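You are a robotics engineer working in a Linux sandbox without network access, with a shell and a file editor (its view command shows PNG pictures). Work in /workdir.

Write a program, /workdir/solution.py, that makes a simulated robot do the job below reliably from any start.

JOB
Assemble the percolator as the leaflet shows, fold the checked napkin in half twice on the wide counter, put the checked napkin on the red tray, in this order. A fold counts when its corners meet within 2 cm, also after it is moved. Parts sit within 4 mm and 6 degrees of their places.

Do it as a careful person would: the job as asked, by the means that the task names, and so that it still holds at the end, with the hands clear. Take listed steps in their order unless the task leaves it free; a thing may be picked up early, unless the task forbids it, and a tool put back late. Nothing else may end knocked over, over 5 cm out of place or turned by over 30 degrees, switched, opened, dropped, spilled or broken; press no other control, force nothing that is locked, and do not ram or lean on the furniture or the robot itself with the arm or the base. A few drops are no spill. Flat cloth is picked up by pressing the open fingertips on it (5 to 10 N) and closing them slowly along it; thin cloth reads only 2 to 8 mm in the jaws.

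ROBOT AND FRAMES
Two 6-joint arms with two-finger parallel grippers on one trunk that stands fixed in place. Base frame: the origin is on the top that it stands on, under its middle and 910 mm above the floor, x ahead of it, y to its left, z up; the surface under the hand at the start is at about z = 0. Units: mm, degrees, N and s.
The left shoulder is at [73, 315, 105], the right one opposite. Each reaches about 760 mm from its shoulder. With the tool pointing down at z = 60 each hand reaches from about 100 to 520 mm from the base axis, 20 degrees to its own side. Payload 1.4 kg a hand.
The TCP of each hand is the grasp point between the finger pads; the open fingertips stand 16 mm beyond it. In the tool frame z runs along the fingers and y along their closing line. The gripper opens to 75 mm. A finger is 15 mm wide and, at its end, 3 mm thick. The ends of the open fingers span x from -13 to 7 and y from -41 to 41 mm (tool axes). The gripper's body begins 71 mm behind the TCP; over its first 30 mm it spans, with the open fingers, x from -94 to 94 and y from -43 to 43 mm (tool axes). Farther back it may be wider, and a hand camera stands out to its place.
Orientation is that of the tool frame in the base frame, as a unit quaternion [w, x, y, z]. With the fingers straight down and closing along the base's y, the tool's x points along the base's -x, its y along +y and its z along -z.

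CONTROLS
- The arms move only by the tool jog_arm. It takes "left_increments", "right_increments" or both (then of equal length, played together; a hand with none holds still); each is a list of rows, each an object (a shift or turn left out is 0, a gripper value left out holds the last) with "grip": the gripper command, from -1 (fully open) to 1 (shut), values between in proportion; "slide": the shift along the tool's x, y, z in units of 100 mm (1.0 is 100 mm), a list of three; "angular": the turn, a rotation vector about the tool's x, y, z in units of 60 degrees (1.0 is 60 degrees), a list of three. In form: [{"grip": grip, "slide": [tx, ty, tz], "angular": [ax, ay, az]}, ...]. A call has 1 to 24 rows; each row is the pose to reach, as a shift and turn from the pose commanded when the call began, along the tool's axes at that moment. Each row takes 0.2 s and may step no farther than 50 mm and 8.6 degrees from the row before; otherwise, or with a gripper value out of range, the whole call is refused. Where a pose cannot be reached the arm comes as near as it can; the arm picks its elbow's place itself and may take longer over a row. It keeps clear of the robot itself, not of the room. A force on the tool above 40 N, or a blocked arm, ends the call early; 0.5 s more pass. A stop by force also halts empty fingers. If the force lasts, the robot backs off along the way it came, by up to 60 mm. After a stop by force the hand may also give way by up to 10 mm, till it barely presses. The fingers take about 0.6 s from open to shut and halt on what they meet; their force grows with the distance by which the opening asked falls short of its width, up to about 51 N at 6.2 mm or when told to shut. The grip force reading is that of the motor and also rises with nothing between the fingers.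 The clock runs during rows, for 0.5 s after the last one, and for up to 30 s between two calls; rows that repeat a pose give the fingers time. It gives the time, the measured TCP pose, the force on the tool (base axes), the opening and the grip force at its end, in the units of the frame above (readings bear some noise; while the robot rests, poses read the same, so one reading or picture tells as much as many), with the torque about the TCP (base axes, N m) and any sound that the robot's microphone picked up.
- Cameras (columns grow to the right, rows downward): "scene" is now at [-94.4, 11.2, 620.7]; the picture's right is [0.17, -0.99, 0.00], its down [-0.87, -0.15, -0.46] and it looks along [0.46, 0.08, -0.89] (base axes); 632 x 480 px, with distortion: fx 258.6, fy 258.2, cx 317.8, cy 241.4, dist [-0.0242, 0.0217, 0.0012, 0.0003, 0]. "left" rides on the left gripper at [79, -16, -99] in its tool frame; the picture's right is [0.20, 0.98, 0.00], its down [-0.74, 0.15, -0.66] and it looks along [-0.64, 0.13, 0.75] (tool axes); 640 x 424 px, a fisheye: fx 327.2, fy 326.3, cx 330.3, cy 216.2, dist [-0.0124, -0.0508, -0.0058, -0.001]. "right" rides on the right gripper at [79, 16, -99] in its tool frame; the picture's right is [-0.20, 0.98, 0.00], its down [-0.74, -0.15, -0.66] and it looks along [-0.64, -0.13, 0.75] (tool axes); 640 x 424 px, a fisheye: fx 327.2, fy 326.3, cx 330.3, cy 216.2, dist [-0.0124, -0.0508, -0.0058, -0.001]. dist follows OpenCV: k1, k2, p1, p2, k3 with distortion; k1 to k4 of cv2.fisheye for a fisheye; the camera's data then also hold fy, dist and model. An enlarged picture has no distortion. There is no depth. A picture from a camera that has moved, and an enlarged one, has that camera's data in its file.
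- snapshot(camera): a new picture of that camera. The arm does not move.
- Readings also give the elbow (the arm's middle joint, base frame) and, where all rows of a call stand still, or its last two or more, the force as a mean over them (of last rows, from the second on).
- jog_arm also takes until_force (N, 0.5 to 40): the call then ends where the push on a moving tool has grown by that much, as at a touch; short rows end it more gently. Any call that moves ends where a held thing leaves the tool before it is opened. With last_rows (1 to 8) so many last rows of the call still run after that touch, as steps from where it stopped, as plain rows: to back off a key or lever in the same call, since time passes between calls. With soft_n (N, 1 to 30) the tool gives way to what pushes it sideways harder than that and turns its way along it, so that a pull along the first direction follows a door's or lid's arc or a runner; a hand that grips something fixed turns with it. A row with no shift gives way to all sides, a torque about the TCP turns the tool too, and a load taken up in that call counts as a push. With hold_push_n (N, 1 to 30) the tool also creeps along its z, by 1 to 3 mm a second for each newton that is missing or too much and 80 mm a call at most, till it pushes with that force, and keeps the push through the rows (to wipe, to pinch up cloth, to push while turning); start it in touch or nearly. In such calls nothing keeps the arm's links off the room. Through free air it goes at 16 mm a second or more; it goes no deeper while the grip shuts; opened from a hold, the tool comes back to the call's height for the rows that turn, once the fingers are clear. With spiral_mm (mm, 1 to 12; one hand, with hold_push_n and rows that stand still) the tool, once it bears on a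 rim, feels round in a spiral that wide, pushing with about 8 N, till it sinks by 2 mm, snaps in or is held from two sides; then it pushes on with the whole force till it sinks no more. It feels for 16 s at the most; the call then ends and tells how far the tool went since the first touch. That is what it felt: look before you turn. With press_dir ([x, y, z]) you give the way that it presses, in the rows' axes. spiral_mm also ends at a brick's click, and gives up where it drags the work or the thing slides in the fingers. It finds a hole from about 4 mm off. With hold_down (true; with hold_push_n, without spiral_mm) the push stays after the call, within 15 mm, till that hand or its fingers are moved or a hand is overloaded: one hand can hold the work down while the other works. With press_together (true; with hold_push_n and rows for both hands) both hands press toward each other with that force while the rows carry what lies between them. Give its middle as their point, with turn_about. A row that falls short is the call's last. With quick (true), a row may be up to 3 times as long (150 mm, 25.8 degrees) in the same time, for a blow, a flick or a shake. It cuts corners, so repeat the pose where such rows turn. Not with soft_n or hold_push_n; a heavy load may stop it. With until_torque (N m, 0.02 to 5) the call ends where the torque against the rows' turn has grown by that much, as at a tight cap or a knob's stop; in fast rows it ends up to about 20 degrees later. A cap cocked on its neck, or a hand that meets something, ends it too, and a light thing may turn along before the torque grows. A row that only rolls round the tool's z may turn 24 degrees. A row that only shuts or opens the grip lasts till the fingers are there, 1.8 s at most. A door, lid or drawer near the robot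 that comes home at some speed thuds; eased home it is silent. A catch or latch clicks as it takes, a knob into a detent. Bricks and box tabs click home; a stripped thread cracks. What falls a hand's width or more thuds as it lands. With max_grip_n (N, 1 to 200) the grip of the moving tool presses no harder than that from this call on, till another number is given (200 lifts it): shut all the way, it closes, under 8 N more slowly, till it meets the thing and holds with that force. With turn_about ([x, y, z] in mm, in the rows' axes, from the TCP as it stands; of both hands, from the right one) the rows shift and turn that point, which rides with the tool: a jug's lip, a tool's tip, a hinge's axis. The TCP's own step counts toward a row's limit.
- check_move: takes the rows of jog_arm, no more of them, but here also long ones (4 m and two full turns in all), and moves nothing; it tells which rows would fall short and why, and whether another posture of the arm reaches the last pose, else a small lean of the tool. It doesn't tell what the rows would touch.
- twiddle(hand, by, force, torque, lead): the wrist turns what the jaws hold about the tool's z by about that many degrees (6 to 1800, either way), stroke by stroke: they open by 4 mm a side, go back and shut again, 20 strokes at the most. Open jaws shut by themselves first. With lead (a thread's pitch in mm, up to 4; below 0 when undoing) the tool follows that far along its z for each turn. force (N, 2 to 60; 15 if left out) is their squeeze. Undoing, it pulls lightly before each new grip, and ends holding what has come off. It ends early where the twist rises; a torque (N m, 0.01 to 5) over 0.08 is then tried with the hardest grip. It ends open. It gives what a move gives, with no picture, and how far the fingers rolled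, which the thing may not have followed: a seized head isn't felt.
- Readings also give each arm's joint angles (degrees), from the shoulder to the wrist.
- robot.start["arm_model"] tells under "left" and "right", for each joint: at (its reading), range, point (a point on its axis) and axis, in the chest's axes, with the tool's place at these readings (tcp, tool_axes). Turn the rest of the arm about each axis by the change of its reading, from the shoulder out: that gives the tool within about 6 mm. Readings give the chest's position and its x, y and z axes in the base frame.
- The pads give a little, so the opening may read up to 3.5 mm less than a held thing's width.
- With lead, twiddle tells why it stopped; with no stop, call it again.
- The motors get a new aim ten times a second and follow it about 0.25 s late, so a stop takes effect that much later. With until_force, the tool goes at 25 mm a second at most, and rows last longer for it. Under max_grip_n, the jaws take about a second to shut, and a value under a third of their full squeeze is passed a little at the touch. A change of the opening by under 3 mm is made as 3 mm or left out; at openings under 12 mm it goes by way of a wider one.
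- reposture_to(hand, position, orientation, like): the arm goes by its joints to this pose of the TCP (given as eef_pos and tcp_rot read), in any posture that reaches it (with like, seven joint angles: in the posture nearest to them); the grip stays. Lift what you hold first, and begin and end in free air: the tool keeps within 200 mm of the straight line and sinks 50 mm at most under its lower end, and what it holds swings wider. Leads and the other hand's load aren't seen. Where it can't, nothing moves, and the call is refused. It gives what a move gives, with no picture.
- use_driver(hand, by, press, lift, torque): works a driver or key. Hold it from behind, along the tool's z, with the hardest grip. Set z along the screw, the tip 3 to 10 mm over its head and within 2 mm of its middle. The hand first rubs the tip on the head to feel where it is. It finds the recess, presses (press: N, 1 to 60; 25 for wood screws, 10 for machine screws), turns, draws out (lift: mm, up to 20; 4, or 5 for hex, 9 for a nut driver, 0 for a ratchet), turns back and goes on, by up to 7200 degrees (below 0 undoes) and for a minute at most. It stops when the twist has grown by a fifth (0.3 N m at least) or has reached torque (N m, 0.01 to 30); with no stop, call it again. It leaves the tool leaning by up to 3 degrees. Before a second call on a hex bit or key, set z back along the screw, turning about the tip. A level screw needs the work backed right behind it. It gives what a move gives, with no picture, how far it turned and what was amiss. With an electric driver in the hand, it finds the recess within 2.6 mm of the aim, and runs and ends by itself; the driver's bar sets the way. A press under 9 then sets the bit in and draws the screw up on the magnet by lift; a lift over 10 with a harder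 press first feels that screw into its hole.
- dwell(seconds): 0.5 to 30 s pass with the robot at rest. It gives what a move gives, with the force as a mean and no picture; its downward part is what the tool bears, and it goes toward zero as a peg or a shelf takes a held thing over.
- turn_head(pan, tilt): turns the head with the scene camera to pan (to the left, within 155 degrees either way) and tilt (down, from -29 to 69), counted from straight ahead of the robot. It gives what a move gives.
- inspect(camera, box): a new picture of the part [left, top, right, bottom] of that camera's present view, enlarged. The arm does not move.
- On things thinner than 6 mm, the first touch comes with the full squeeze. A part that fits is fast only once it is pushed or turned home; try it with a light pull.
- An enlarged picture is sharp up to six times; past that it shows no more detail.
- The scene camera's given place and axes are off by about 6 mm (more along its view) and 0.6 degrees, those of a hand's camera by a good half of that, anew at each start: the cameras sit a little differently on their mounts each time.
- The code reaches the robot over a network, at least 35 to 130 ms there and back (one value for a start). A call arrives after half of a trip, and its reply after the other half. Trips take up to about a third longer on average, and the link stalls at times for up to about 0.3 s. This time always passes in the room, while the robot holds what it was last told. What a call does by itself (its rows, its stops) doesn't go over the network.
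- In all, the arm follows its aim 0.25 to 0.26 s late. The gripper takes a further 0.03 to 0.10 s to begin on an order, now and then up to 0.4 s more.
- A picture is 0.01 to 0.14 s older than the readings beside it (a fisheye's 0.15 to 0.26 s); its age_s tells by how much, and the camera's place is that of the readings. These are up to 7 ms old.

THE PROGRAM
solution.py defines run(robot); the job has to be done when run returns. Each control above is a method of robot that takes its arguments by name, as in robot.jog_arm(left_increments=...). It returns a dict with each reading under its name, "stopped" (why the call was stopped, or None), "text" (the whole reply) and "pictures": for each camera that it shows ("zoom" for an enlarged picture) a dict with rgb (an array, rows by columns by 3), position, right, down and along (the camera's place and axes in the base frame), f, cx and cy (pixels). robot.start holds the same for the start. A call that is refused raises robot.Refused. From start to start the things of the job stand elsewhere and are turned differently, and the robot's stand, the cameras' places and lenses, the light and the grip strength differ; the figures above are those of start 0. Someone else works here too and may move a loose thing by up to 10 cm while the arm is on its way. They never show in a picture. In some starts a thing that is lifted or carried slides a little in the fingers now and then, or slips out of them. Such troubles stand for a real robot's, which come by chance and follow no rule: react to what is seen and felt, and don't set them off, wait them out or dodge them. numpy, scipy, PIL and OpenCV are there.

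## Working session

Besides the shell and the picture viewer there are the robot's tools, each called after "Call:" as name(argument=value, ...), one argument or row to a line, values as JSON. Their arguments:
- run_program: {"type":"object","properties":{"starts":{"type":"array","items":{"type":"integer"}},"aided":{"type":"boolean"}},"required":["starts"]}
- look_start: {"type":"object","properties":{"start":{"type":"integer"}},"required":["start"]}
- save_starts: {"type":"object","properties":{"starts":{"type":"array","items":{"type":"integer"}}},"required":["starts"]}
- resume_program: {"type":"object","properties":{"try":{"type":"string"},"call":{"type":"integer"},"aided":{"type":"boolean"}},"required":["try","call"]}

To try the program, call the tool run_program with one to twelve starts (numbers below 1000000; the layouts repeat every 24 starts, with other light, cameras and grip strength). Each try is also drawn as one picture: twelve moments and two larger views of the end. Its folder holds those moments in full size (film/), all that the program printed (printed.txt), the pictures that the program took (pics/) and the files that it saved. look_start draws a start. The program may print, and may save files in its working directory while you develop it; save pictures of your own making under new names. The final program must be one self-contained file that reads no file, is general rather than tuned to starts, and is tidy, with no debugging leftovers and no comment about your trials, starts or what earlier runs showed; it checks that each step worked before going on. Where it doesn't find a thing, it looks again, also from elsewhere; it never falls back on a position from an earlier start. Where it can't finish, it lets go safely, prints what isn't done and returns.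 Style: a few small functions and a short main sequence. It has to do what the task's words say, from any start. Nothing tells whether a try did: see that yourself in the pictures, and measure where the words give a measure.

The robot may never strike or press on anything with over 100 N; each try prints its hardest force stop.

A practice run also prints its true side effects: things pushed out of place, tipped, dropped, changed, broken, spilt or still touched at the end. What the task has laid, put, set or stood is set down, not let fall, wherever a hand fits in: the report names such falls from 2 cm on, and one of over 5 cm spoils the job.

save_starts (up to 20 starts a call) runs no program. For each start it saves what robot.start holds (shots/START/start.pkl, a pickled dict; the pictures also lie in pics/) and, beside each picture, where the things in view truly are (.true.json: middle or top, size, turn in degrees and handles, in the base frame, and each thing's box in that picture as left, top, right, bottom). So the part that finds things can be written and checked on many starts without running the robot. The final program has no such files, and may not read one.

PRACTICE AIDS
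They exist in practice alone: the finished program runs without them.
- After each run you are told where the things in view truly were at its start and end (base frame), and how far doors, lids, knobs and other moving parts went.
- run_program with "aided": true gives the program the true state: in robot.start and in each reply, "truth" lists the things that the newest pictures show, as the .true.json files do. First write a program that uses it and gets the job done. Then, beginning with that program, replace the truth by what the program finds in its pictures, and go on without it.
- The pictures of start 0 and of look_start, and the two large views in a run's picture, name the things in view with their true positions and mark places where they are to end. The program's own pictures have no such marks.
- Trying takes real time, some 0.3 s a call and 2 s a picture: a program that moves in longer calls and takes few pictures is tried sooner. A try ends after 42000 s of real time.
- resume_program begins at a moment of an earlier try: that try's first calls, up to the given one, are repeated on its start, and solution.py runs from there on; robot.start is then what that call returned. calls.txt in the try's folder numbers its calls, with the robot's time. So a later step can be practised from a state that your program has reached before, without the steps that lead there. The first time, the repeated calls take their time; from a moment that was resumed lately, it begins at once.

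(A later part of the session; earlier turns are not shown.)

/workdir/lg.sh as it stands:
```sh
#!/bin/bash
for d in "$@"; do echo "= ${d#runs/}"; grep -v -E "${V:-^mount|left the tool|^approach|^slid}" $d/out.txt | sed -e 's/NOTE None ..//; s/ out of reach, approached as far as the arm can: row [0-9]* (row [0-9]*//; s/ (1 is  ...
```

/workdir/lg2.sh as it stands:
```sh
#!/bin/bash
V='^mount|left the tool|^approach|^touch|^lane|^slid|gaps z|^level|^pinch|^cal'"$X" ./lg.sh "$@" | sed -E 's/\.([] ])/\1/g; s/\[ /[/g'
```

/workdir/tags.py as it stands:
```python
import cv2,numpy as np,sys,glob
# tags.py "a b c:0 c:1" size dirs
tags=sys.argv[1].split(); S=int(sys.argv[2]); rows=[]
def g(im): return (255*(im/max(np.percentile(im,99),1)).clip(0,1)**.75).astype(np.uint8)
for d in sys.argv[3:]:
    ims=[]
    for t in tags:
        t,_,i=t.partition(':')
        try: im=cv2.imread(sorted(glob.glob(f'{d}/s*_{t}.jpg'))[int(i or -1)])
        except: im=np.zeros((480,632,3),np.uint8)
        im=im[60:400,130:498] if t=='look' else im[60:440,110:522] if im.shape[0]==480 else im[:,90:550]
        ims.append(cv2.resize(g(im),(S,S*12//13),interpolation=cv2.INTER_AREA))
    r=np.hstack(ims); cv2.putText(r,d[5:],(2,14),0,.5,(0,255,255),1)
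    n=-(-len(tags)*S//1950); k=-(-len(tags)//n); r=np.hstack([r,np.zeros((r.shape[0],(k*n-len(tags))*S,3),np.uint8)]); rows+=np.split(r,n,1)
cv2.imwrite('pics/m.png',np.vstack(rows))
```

Call:
resume_program(
  try="103_start113",
  call=122,
  aided=true,
)

```text
start 113: the program ran to its end; ended at 259 s after 85 calls; force stops 0; side effects: none; picture: runs/118_start113/film.png
truly, at the start (base frame, mm): percolator middle [354.0, 130.0, 58.0], turned -171.0 degrees; pump stem middle [406.0, 272.0, 56.0], turned -91.0 degrees; coil spring middle [351.0, 337.0, 12.0], turned -91.0 degrees; coffee strainer middle [414.0, 398.0, 22.0], turned -91.0 degrees; spreader disc middle [282.0, 400.0, 10.0], turned -91.0 degrees; percolator lid middle [288.0, 276.0, 24.0], turned -91.0 degrees; checked napkin middle [415.0, -180.0, 0.0], its own corners [[209.0, -39.0, 1.0], [275.0, -375.0, 1.0], [612.0, -316.0, 1.0], [545.0, 21.0, 1.0]], 100% lying open; wide counter top [400.0, 70.0, 0.0], turned -90.0 degrees; red tray top [347.0, 333.0, 4.0], turned -91.0 degrees; red tray middle [347.0, 333.0, 6.0], turned -91.0 degrees; microwave door middle [481.0, -493.0, 144.0], turned to 0.0 degrees (shut 0.0, open 100.0); microwave time dial middle [236.0, -468.0, 149.0], turned to 0.0 degrees (shut 0.0, open 330.0); microwave stop button middle [258.0, -477.0, 47.0], slid to -0.0 (shut 0.0, open 2.0); microwave start button middle [214.0, -477.0, 47.0], slid to -0.0 (shut 0.0, open 2.0); percolator leaflet middle [708.0, 161.0, 133.0], turned -84.0 degrees; microwave turntable middle [472.0, -663.0, 49.0], turned to 0.0 degrees (shut 0.0, open 90.0)
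truly, at the end (base frame, mm): percolator middle [354.0, 130.0, 58.0], turned -171.0 degrees; pump stem middle [406.0, 272.0, 56.0], turned -91.0 degrees; coil spring middle [351.0, 337.0, 12.0], turned -91.0 degrees; coffee strainer middle [414.0, 398.0, 22.0], turned -91.0 degrees; spreader disc middle [282.0, 400.0, 10.0], turned -91.0 degrees; percolator lid middle [288.0, 276.0, 24.0], turned -91.0 degrees; checked napkin middle [327.0, -71.0, 9.0], its own corners [[366.0, -115.0, 4.0], [298.0, -201.0, 1.0], [291.0, -201.0, 2.0], [362.0, -111.0, 2.0]], 30% lying open; wide counter top [400.0, 70.0, 0.0], turned -90.0 degrees; red tray top [347.0, 333.0, 4.0], turned -91.0 degrees; microwave time dial middle [236.0, -468.0, 149.0], turned to 0.0 degrees (shut 0.0, open 330.0); microwave door middle [481.0, -493.0, 144.0], turned to 0.0 degrees (shut 0.0, open 100.0); microwave stop button middle [258.0, -477.0, 47.0], slid to -0.0 (shut 0.0, open 2.0); microwave start button middle [214.0, -477.0, 47.0], slid to -0.0 (shut 0.0, open 2.0); red tray middle [347.0, 333.0, 6.0], turned -91.0 degrees; glass dish middle [425.0, -678.0, 296.0], turned 180.0 degrees
truly, parts that move: microwave door turns from 0 (shut) to 100 (open) degrees: 0 at the start, 0 to 0 on the way, 0 at the end; microwave time dial turns from 0 (shut) to 330 (open) degrees: 0 at the start, 0 to 0 on the way, 0 at the end; microwave stop button slides from 0 (shut) to 2 (open) mm: -0 at the start, -0 to -0 on the way, -0 at the end; microwave start button slides from 0 (shut) to 2 (open) mm: -0 at the start, -0 to -0 on the way, -0 at the end; microwave turntable turns from 0 (shut) to 90 (open) degrees: 0 at the start, 0 to 0 on the way, 0 at the end
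```

```bash
cd /workdir; X='|^arr' ./lg2.sh runs/118*; python3 tags.py "k:0 k:1 a b c:0 c:1 p:0 L:3 L:5 R:3 R:5 z" 300 runs/118*
```

```text
= 118_start113
right hand: joint 4 at its end; short by 18.0 mm and 6.0 degrees)']
roll 34 26 1.80
K [[-8,-7,0],[-3,6,1],[333,7,0],[339,10,1]] [42 147 14] # 34
up [[-8,-5,2],[2,18,6],[334,7,0],[339,10,1]] [66 129 61] # 36
up [[-2,-10,20],[9,6,26],[334,7,0],[339,10,1]] [86 109 93] # 38
up [[5,-16,36],[17,-3,41],[334,7,0],[339,10,1]] [95 98 113] # 40
T -106.19
right hand: joint 4 at its end; short by 5.0 mm and 6.0 degrees)']
clamp 0.00 [[11,-3,18],[-4,8,19]]
held [[0,-10,33],[14,0,40],[334,7,0],[339,10,1]] [2 -3 43] [95 98 114] # 48
trk 143 hand [21,-23,117] corner [-8,2] w 171 4
trk 119 hand [-27,-57,111] corner [-2,14] w 169 23
trk 104 hand [-3,-33,96] corner [-7,16] w 171 25
trk 88 hand [-16,-39,80] corner [-11,20] w 167 25
trk 60 hand [-37,-44,53] corner [-9,26] w 162 26
trk 18 hand [-53,-50,11] corner [-9,26] w 162 26
down [[84,123,2],[88,126,1],[161,44,0],[168,45,1]] [150 86 16] # 80
look [324 -82] 32 [188 174] gaps 110 114 6 7 110 115 [[53,16],[-50,-21],[-56,-17],[52,22]] z 47 # 84
```

```bash
cd /workdir && ls dev dev/src && wc -l dev/src/*.py && cat dev/src/f_folding.py
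```

```text
dev:
__pycache__
asm.py
base.py
build.py
cal.pkl
cal0.pkl
cal1.pkl
cal2.pkl
cal4.pkl
cal_0.pkl
cal_1.pkl
cal_101.pkl
cal_113.pkl
cal_12.pkl
cal_125.pkl
cal_14.pkl
cal_17.pkl
cal_19.pkl
cal_2.pkl
cal_23.pkl
cal_28.pkl
cal_29.pkl
cal_3.pkl
cal_4.pkl
cal_41.pkl
cal_42.pkl
cal_51.pkl
cal_53.pkl
cal_7.pkl
cal_75.pkl
cal_77.pkl
cal_8.pkl
cal_89.pkl
cal_9.pkl
cal_90.pkl
cal_99.pkl
calls.py
cam.py
dims.py
ed.py
errs.py
f_hem.py
fing.py
held_113.pkl
held_2.pkl
held_23.pkl
held_7.pkl
held_8.pkl
kin.py
layouts.py
lib.py
m_asm.py
m_c1.py
m_c2.py
m_f1.py
m_f2.py
m_k1.py
m_k10.py
m_k11.py
m_k12.py
m_k13.py
m_k14.py
m_k15.py
m_k16.py
m_k17.py
m_k18.py
m_k19.py
m_k2.py
m_k20.py
m_k21.py
m_k22.py
m_k23.py
m_k24.py
m_k25.py
m_k26.py
m_k3.py
m_k4.py
m_k5.py
m_k6.py
m_k7.py
m_k8.py
m_k9.py
m_lib.py
m_p1.py
m_t.py
off.py
ov.py
parts.py
play.py
pnp.pkl
pnp.py
pnp2.pkl
pnp2.py
reg.pkl
reg.py
rig.py
rings.py
sim
src
src_ctx12a
src_ctx13a
src_ctx14a
src_ctx15a
src_ctx5
src_ctx7a
src_ctx8a
src_ctx8b
src_ctx9a
t1.py
t10.py
t11.py
t2.py
t3.py
t4.py
t5.py
t6.py
t7.py
t8.py
t9.py
tune.py
tune2.py
up_113.pkl

dev/src:
a_geometry.py
b_robot.py
c_parts.py
d_assembly.py
e_cloth_vision.py
f_folding.py
g_delivery.py
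z_main.py
  192 dev/src/a_geometry.py
  272 dev/src/b_robot.py
  168 dev/src/c_parts.py
  245 dev/src/d_assembly.py
  127 dev/src/e_cloth_vision.py
  366 dev/src/f_folding.py
  114 dev/src/g_delivery.py
   24 dev/src/z_main.py
 1508 total
# ---------------------------------------------------------------- handling the napkin

PRESS, OPENING = 9, 60  # the force of the fingertips on the cloth, and the opening that a pinch begins with
LEVEL = -1  # the tilt at which both fingers bear about alike once they press
LANDING = 275  # x of the fingertips when they have laid a fold down
ON_CLOTH = lattice(range(-30, 46, 5), [LEVEL], [0])
IN_AIR = lattice(range(-30, 51, 5), range(-10, 61, 10), [0])
AT_CORNER = {'left': (20, -2, 45), 'right': (25, 0, 0)}
BITE, PIN = 48, 34  # the opening with which a corner is rolled up, and how far inside it the other finger pins it
LAID = (22, 10)  # how far the right fingertips stop short of the lying corner, and inside it
SIDE = 343  # of the open napkin


def slanted(arm, p, forward, lean, tilt, swing):
    """The pose with the tips at p that closes along `forward` turned by the swing, tilts that way and leans inward."""
    yaw = heading(forward) + swing
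    return tilted(tips_at(p, yaw - 90 * arm.sign, lean), towards(yaw), tilt)


def upper_side(T):
    """The way from the lower finger of a tilted hand to the upper one."""
    return T[:3, 1] * np.sign(T[2, 1])


def plan_hands(points, forward, wishes, stances, posts):
    """For both hands, the stances (lean, tilt, skew) nearest to the wished ones that leave them room; and that room."""
    rooms, bodies, costs = [], [], []
    for arm, p in points.items():
        room, body = zip(*(arm.clearance(slanted(arm, p, forward, *stance), posts) for stance in stances))
        rooms.append(np.array(room))
        bodies.append(np.array(body))
        costs.append(np.sum(((stances - wishes[arm]) / [20, 15, 12]) ** 2, 1) + 0.5 * np.maximum(15 - rooms[-1], 0))
    a, b = bodies[0][:, None, :, None], bodies[1][:, None]
    apart = np.min(norm(a[..., :3] - b[..., :3]) - a[..., 3] - b[..., 3], (2, 3)) - 40
    i, j = np.unravel_index(np.argmin(costs[0][:, None] + costs[1] + 0.5 * np.maximum(30 - apart, 0)), apart.shape)
    return dict(zip(points, stances[[i, j]])), min(rooms[0][i], rooms[1][j], apart[i, j])


def motion(centre, move, angle):
    """A level motion that turns things about the centre and shifts them."""
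    return rigid(about_z(angle), centre + move) @ rigid(p=-centre)


def oblong_room(poses, half, posts):
    """The room between the posts and an oblong with these half sides at the poses (x, y, heading)."""
    room = np.inf
    for place, radius, _ in posts:
        d = (place[0] - poses[..., 0] + 1j * (place[1] - poses[..., 1])) * np.exp(-1j * np.radians(poses[..., 2]))
        dx, dy = np.abs(d.real) - half[0], np.abs(d.imag) - half[1]
        room = np.minimum(room, np.hypot(np.maximum(dx, 0), np.maximum(dy, 0)) + np.minimum(np.maximum(dx, dy), 0) - radius)
    return room


class Napkin:
    """Where the napkin lies, and the ways of sliding it."""

    def __init__(self, rig):
        self.rig = rig
        self.posts = self.seen = self.rim = self.corners = None

    def look(self, near=None):
        """Find the napkin, on the counter's right part or near a given place, and what stands round it."""
        self.seen = overview(self.rig, COUNTER if near is None else plane(near - 200, near + 200, 1, 2))
        self.rim = silhouette(self.seen)
        self.corners = corners_of(self.rim)
        self.C = report(self)  # dbg

    @property
    def middle(self):
        return self.corners.mean(0)

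    @property
    def forward(self):
        near_left, near_right, far_right, far_left = self.corners
        return unit(far_left - near_left + far_right - near_right)

    @property
    def sides(self):
        """The napkin's lengths away from the robot and across."""
        edges = norm(self.corners - np.roll(self.corners, 1, 0))
        return np.array([edges[::2].mean(), edges[1::2].mean()])

    @property
    def barriers(self):
        """The posts that the lying napkin can run into."""
        bases = [(arm.base + [0, y, 0], 50 - abs(y) / 4, 0) for arm in self.rig.arms for y in (-65, 0, 65)]
        return self.posts[:1] + self.posts[-2:] + bases

    def edge(self, p, way):
        """The point where the napkin ends, going that way from p."""
        offsets = self.rim - p
        reach = offsets[np.abs(offsets @ np.cross(way, UP)) < 25] @ way
        return p + way * np.median(reach[reach > 0])

    def check(self, arms, sigma):
        if not all(calibrate(arm, self.seen, sigma) for arm in arms):
            raise Trouble('the napkin is not where it was seen')

    def approach(self, arm, p, yaws, motions, width):
        """Press the open fingers on the cloth at p, in the pose that leaves the hand most room during the motions."""
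        rig, poses = self.rig, [tips_at(p, yaw, lean) for yaw in yaws for lean in (0, -15, 15, -30, 30)]
        rooms = [min(arm.clearance(M @ T, self.posts)[0] for M in [rigid(p=UP * 30), *motions]) for T in poses]
        best = np.argmax(np.minimum(rooms, 20) - [60 * T[2, 2] - 0.02 * arm.solve(T)[1] for T in poses])
        say('  approach', arm.side, p[:2], yaws[best // 5], best % 5, rooms[best])  # dbg
        if rooms[best] < -10:
            raise Trouble('there is no room for the hand')
        rig.go({arm: arm.swing(arm.raised(poses[best], 210))}, width=width)
        rig.go({arm: arm.raised(poses[best], 110)})
        self.check([arm], 3)
        rig.go({arm: arm.raised(poses[best], 55)}, step=25)
        rig.settle({arm: shift(poses[best], UP * 22)}, 2, step=25)
        rig.touch(arm, p[2] + 1, PRESS, 10)

    def slide(self, arm, p, motions, yaws=np.arange(0, 360, 15)):
        """Press on the cloth at p and take it through the motions; its layers keep their places on each other."""
        self.approach(arm, p, yaws, [np.eye(4), *motions[::-3]], 75)
        arm.log = []  # dbg
        first = arm.pose
        for M in [*motions, motions[-1]]:
            self.rig.level([arm], PRESS)
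            step = motion(arm.tip, (apply(M @ first, TIP) - arm.tip) * FLAT, np.degrees(gap(arm.pose, M @ first)[5]))
            self.rig.go({arm: step @ arm.pose}, 12, 5, hold_push_n=PRESS, press_dir=downward(arm), hold_down=True)
        say('  slid', (gap(first, arm.pose) * [1, 1, 1, 57, 57, 57])[[0, 1, 5]].round(), len(arm.log))  # dbg
        self.rig.go({arm: shift(arm.pose, UP * 45)}, step=15)
        self.rig.rise(arm, 200)

    def arrange(self, half, twist, hands, places, cost):
        """Slide the napkin to a place (x, y, heading) of low cost where each hand has room in one of its poses on it."""
        def worth(place):
            T = rigid(about_z(place[2]), place * FLAT)
            room = min(oblong_room(place, half, self.barriers) + 20, 22)
            for arm, poses in hands.items():
                room = min(room, max(arm.clearance(T @ pose, self.posts)[0] for pose in poses)) if room > -20 else room
            return room - cost(place)

        goal = max(places, key=worth)
        for margin in (8, 12, 16, 24, 32):
            length, width = self.sides
            now = at_height(self.middle, heading(self.forward) + 90 * (length < 0.75 * width))
            say('arr', *now.round().astype(int), round(worth(now)), '>', *goal.astype(int), round(worth(goal)))  # dbg
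            if worth(now) > worth(goal) - margin:
                return
            change = goal - now + UP * twist * np.clip((goal - now)[2] / 3, -1, 1)
            motions = [motion(self.middle, step * FLAT, step[2]) for step in np.linspace(0, change, int(norm(change) / 11) + 3)[1:]]
            self.slide(self.rig.right, self.middle, motions, now[2] + np.arange(90, 450, 30 if half[0] == half[1] else 180))
            self.look()
        raise Trouble('the napkin does not slide to where there is room')


class Folding:
    """Folds the napkin by pinching it up along its middle with both hands and laying it down doubled."""

    def __init__(self, napkin):
        self.rig, self.napkin = napkin.rig, napkin

    def grips(self):
        """The points near the middle of the left and right edge at which the hands pinch."""
        napkin = self.napkin
        across = unit([1, -1, -1, 1] @ napkin.corners)
        return {arm: napkin.edge(napkin.middle, across * arm.sign) - across * arm.sign * 16 for arm in self.rig.arms}

    def route(self, grips, forward, stances, steps):
        """The hands' poses at each step (ahead, height, tilt) from the grip points, each planned from the one before."""
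        paths = {arm: [] for arm in grips}
        for ahead, height, tilt in steps:
            points = {arm: p + forward * ahead + UP * height for arm, p in grips.items()}
            wishes = {arm: (stances[arm][0], tilt, 0) for arm in grips}
            stances, room = plan_hands(points, forward, wishes, IN_AIR, self.napkin.posts)
            if room < 8: say('  tight', ahead, height, *stances.values(), room)  # dbg
            for arm in grips:
                paths[arm].append(slanted(arm, points[arm], forward, *stances[arm]))
        return paths

    def descend(self, grips, stances, opening):
        """Bring the open hands just over the grip points, checking on the way that they see the napkin where it was."""
        rig, forward = self.rig, self.napkin.forward
        paths = self.route(grips, forward, stances, [(0, 80, 0), (0, 130, 0), (0, 240, 30)])
        low = {arm: slanted(arm, grips[arm], forward, *stances[arm]) for arm in grips}
        rig.go({arm: arm.swing(path[2]) for arm, path in paths.items()}, width=75)
        rig.go({arm: path[1] for arm, path in paths.items()})
        for arm in grips:
            if not arm.mount.any():
                arm.find_mount()
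        self.napkin.check(grips, 0.5)
        rig.go({arm: [paths[arm][0], shift(low[arm], UP * 30)] for arm in grips}, step=25, width=opening)
        self.napkin.check(grips, 0.5)
        rig.settle({arm: shift(T, UP * 10) for arm, T in low.items()}, 1.2, step=25)
        return low

    def pinch(self, opening, press_till):
        """Press the fingertips on the cloth, gather a ridge between them, and shut them on it."""
        rig, arms = self.rig, self.rig.arms
        for arm in arms:
            arm.log = []  # dbg
            rig.touch(arm, 0, PRESS, 8, hold_down=True)
        for width in range(opening - 12, max(press_till, 12) - 1, -12):
            rig.level(arms, PRESS)
            for arm in arms: arm.log.append(0)  # dbg
            rig.jog(dict.fromkeys(arms, [jog_row(np.eye(4), width + more) for more in (8, 4, 0, 0)]),
                    hold_push_n=PRESS, press_dir=downward(*arms), hold_down=True)
        say('level', *[str(a.log).replace(',', '') for a in arms]); [close(a, 'o') for a in arms]  # dbg
        if press_till:
            for arm in arms:
                rig.push(arm, 1, 10)
        options = {} if press_till else dict(hold_push_n=PRESS, press_dir=downward(*arms))
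        while not rig.jog(dict.fromkeys(arms, [jog_row(np.eye(4), 0)] * 3), **options):
            pass
        say('pinch', *[arm.width for arm in arms])  # dbg
        if min(arm.width for arm in arms) < 1:
            raise Trouble('the fingers catch no cloth')

    def let_go(self, forward, stances):
        """Raise the upper fingers of the tilted hands off the cloth, and draw the lower ones out from under it."""
        rig = self.rig
        opened = {arm: shift(arm.pose, 18 * upper_side(arm.pose)) for arm in rig.arms}
        rig.go(opened, step=8, width=38)
        clear = {arm: apply(T, TIP) - 25 * unit(T[:3, 2] * FLAT) for arm, T in opened.items()}
        rig.go(self.route(clear, forward, stances, [(0, 10, 45), (-10, 30, 45), (25, 145, 45)]), step=15)

    def landing(self):
        """The place between the pot and the microwave where a fold is laid down."""
        pot, (wall, radius, _) = self.napkin.posts[0][0], self.napkin.posts[-1]
        return np.array([LANDING, min((pot[1] - 44 + wall[1] + radius) / 2, -150), 0])

    def first_fold(self):
        """Pinch the napkin up along its middle till both halves hang, and lay it down doubled."""
        rig, napkin, hang = self.rig, self.napkin, SIDE / 2 - 10
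        hands = {arm: [slanted(arm, [0, arm.sign * 155, 0], towards(0), lean, LEVEL, 0) for lean in (-15, 0, 10, 20)] for arm in rig.arms}
        now = at_height(napkin.middle, heading(napkin.forward))
        napkin.arrange((175, 175), 14, hands, [now, *lattice(range(295, 440, 20), range(-305, -120, 15), (-15, 0, 15, 30))],
                       lambda place: norm((place - now) * [0.06, 0.06, 0.12]))
        keep(rig)  # dbg
        grips, forward = self.grips(), napkin.forward
        stances, room = plan_hands(grips, forward, dict.fromkeys(grips, (0, LEVEL, 0)), ON_CLOTH, napkin.posts)
        say('stances', *stances.values(), room)  # dbg
        low = self.descend(grips, stances, 50)
        self.pinch(50, 26)
        apart = {arm: np.cross(UP, forward) * arm.sign * 4 for arm in grips}
        grips = {arm: p + apart[arm] for arm, p in grips.items()}
        rig.go({arm: shift(T, UP * 55 + apart[arm]) for arm, T in low.items()}, step=15)
        rig.go(self.route(grips, forward, stances, [(0, 70, 0), (0, 110, 10), (0, hang + 20, 30)]), step=15)
        half = norm(np.subtract(*grips.values())) / 2
        ends = {arm: self.landing() + [0, arm.sign * half, 0] for arm in grips}
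        steps = [(hang + 45, hang + 20, 40), (hang + 25, hang, 40), (hang - 20, hang - 20, 40), (hang - 60, hang - 52, 40), (10, 20, 45), (0, 13, 45)]
        paths = self.route(ends, towards(0), stances, steps)
        rig.go({arm: path[0] for arm, path in paths.items()}, step=15)
        rig.go({arm: path[1:] for arm, path in paths.items()}, step=15)
        self.let_go(towards(0), stances)

    def second_fold(self):
        """Turn the doubled napkin lengthwise, take its far corners, draw it out a little, and lay them on the near ones."""
        rig, napkin, arms = self.rig, self.napkin, self.rig.arms[::-1]
        hands = {arm: [slanted(arm, [160, arm.sign * 75, 0], towards(0), *AT_CORNER[arm.side])] for arm in arms}
        napkin.arrange((175, 88), 5, hands, lattice((280, 295, 310), range(-260, -110, 10), (0, 8, 16, 24)),
                       lambda place: norm((place - self.landing() - [20, 25, 0]) * [0.3, 0.05, 0.4]))
        keep(rig)  # dbg
        loose, creased = (Corner(napkin, arm, corner) for arm, corner in zip(arms, napkin.corners[2:]))
        loose.locate()
        creased.locate()
        creased.peel()
        grips = {rig.right: loose.clamp()}
        rel(napkin, 'held', rig.right.tip, rig.left.tip); keep(rig, 'held', napkin.corners, napkin.C, napkin.posts, FIRST)  # dbg
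        forward, stances, span = napkin.forward, dict.fromkeys(arms, (30, 0, 0)), 128
        grips[rig.left] = grips[rig.right] + np.cross(UP, forward) * span
        rig.go(self.route(grips, forward, stances, [(-25, 85, 20)]), step=12)
        hand(rig.left, 'p'); hand(rig.right, 'p')  # dbg
        rig.go(self.route(grips, forward, stances, [(10, 120, 30), (55, 140, 30)]), step=12)
        end = napkin.middle - forward * 20
        rim = silhouette(layers(rig.scene(end[0] + np.array([-110, 110]), end[1] + np.array([-160, 160])), plane(end - 170, end + 170, 1, 1)))
        ways = {arm: unit(np.cross(UP, forward) * arm.sign - 1.5 * forward) for arm in arms}
        lying = {arm: outermost(rim, ways[arm]) for arm in arms}
        track(napkin, lying)  # dbg
        for steps, trust in (([(125, 138, 30), (85, 120, 30)], 35), ([(60, 105, 30)], 20), ([(40, 88, 30)], 20), ([(20, 60, 40)], 15), ([(5, 34, 40), (0, 15, 40)], 0)):
            across = unit(lying[rig.left] - lying[rig.right])
            forward = np.cross(across, UP)
            end = lying[rig.right] + LAID @ np.array([forward, across])
            ends = {rig.right: end, rig.left: end + across * span + forward * 12 + UP * 8 * (not trust)}
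            paths = self.route(ends, forward, stances, steps)
            rig.go(paths, step=12)
            for arm in arms * (trust > 0):
                with suppress(Trouble):
                    lying[arm] = corner_seen(arm, lying[arm], ways[arm], trust)
            track(napkin, lying)  # dbg
        rig.settle({arm: path[-1] for arm, path in paths.items()}, 2.5)
        rel(napkin, 'down', rig.right.tip)  # dbg
        self.let_go(forward, stances)


class Corner:
    """A far corner of the doubled napkin, and the hand that takes it."""

    def __init__(self, napkin, arm, place):
        self.rig, self.napkin, self.arm, self.place = napkin.rig, napkin, arm, place
        self.stance = np.array(AT_CORNER[arm.side])
        self.out, self.diagonal = (about_z(angle) @ napkin.forward for angle in (self.stance[2], 45 * arm.sign))

    def pose(self, distance, z):
        """The hand's pose at the height z, with the open outer finger that far beyond the cloth."""
        p = self.place + self.out * (distance - BITE / 2)
        return self.arm.raised(slanted(self.arm, p, self.napkin.forward, *self.stance), z)

    def look(self):
        self.place = corner_seen(self.arm, self.place, self.diagonal, 40)

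    def locate(self):
        """Bring the hand over the corner, and find the counter's height and the corner's place from there."""
        rig, arm = self.rig, self.arm
        rig.go({arm: arm.swing(self.pose(15, 220))}, width=BITE)
        rig.go({arm: self.pose(15, 120)})
        calibrate(arm, self.napkin.seen, 2)
        rig.go({arm: self.pose(15, 45)})
        self.look()
        rig.settle({arm: self.pose(BITE / 2, 18)}, 3, step=15)
        rig.touch(arm, 0, 4, 8)
        rig.go({arm: shift(arm.pose, UP * 25)}, step=10)
        rig.go({arm: self.pose(15, 30)}, step=10)
        self.look()
        FIRST.setdefault(arm.side, self.place)  # dbg
        if arm is rig.right:
            rig.go({arm: slanted(arm, self.place + self.diagonal * 30 + UP * 70, self.napkin.forward, 45, 0, 0)}, width=65)

    def roll(self):
        """Pin the cloth with the inner finger, and roll the corner up against it with the outer one."""
        rig, arm = self.rig, self.arm
        rig.settle({arm: self.pose(BITE - PIN, 22)}, step=10)
        rig.settle({arm: self.pose(BITE - PIN, 8)}, step=10)
        rig.push(arm, PRESS, 6, hold_down=True)
        rig.level([arm], PRESS)
        close(arm, 'k'); t0 = arm.tip  # dbg
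        rows = [jog_row(inv(arm.pose) @ shift(arm.pose, self.out * (max(width, 8) - BITE) / 2), width)
                for width in (*range(BITE, 12, -4), 0)]
        rig.jog({arm: rows}, hold_push_n=PRESS, press_dir=downward(arm))
        rig.jaws(arm, 0, 0)
        say('roll', round((self.place - t0) @ self.out + BITE / 2), round((self.place - arm.tip) @ self.out), arm.width); close(arm, 'k')  # dbg
        rig.go({arm: shift(arm.pose, UP * 40 - self.out * 8)}, step=10)

    def peel(self):
        """Take the corner at the crease and turn it over like a page, which raises the other corner too."""
        rig, arm = self.rig, self.arm
        for _ in range(4):
            self.roll()
            if arm.width > 0.5:
                rel(self.napkin, 'K', arm.tip)  # dbg
                for along, z in ((60, 65), (94, 95), (106, 108), (118, 120)):
                    rig.go({arm: slanted(arm, self.place - self.diagonal * along + UP * z, self.napkin.forward, 45, 0, 20)}, step=10)
                    hand(rig.right, 'a'); rel(self.napkin, 'up', arm.tip)  # dbg
                    if nap(rig)[0][[0, 3], 2].min() > 35: break  # dbg
                return
            rig.go({arm: self.pose(15, 45)}, step=8, width=BITE)
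            self.look()
        raise Trouble('the fingers do not catch the corner')

    def clamp(self):
        """Take both layers of the raised corner by their faces."""
        rig, arm, forward = self.rig, self.arm, self.napkin.forward
        keep(rig, 'up', self.napkin.corners, self.napkin.C, self.napkin.posts, FIRST)  # dbg
        corner = mapped(self.napkin)[0]
        T = slanted(arm, corner, forward, 35, 0, 20) @ rigid(p=(-17, 0, 14))
        say('T', arm.clearance(T)[0])  # dbg
        rig.go({arm: shift(T, -T[:3, 2] * 45)}, step=15)
        hand(arm, 'b')  # dbg
        rig.settle({arm: T}, step=10)
        close(arm, 'c')  # dbg
        rig.jaws(arm, 45, 30, 15, 0, 0)
        close(arm, 'c'); say('clamp', arm.width, ints(in_tool(self.napkin)))  # dbg
        return arm.tip * FLAT
```

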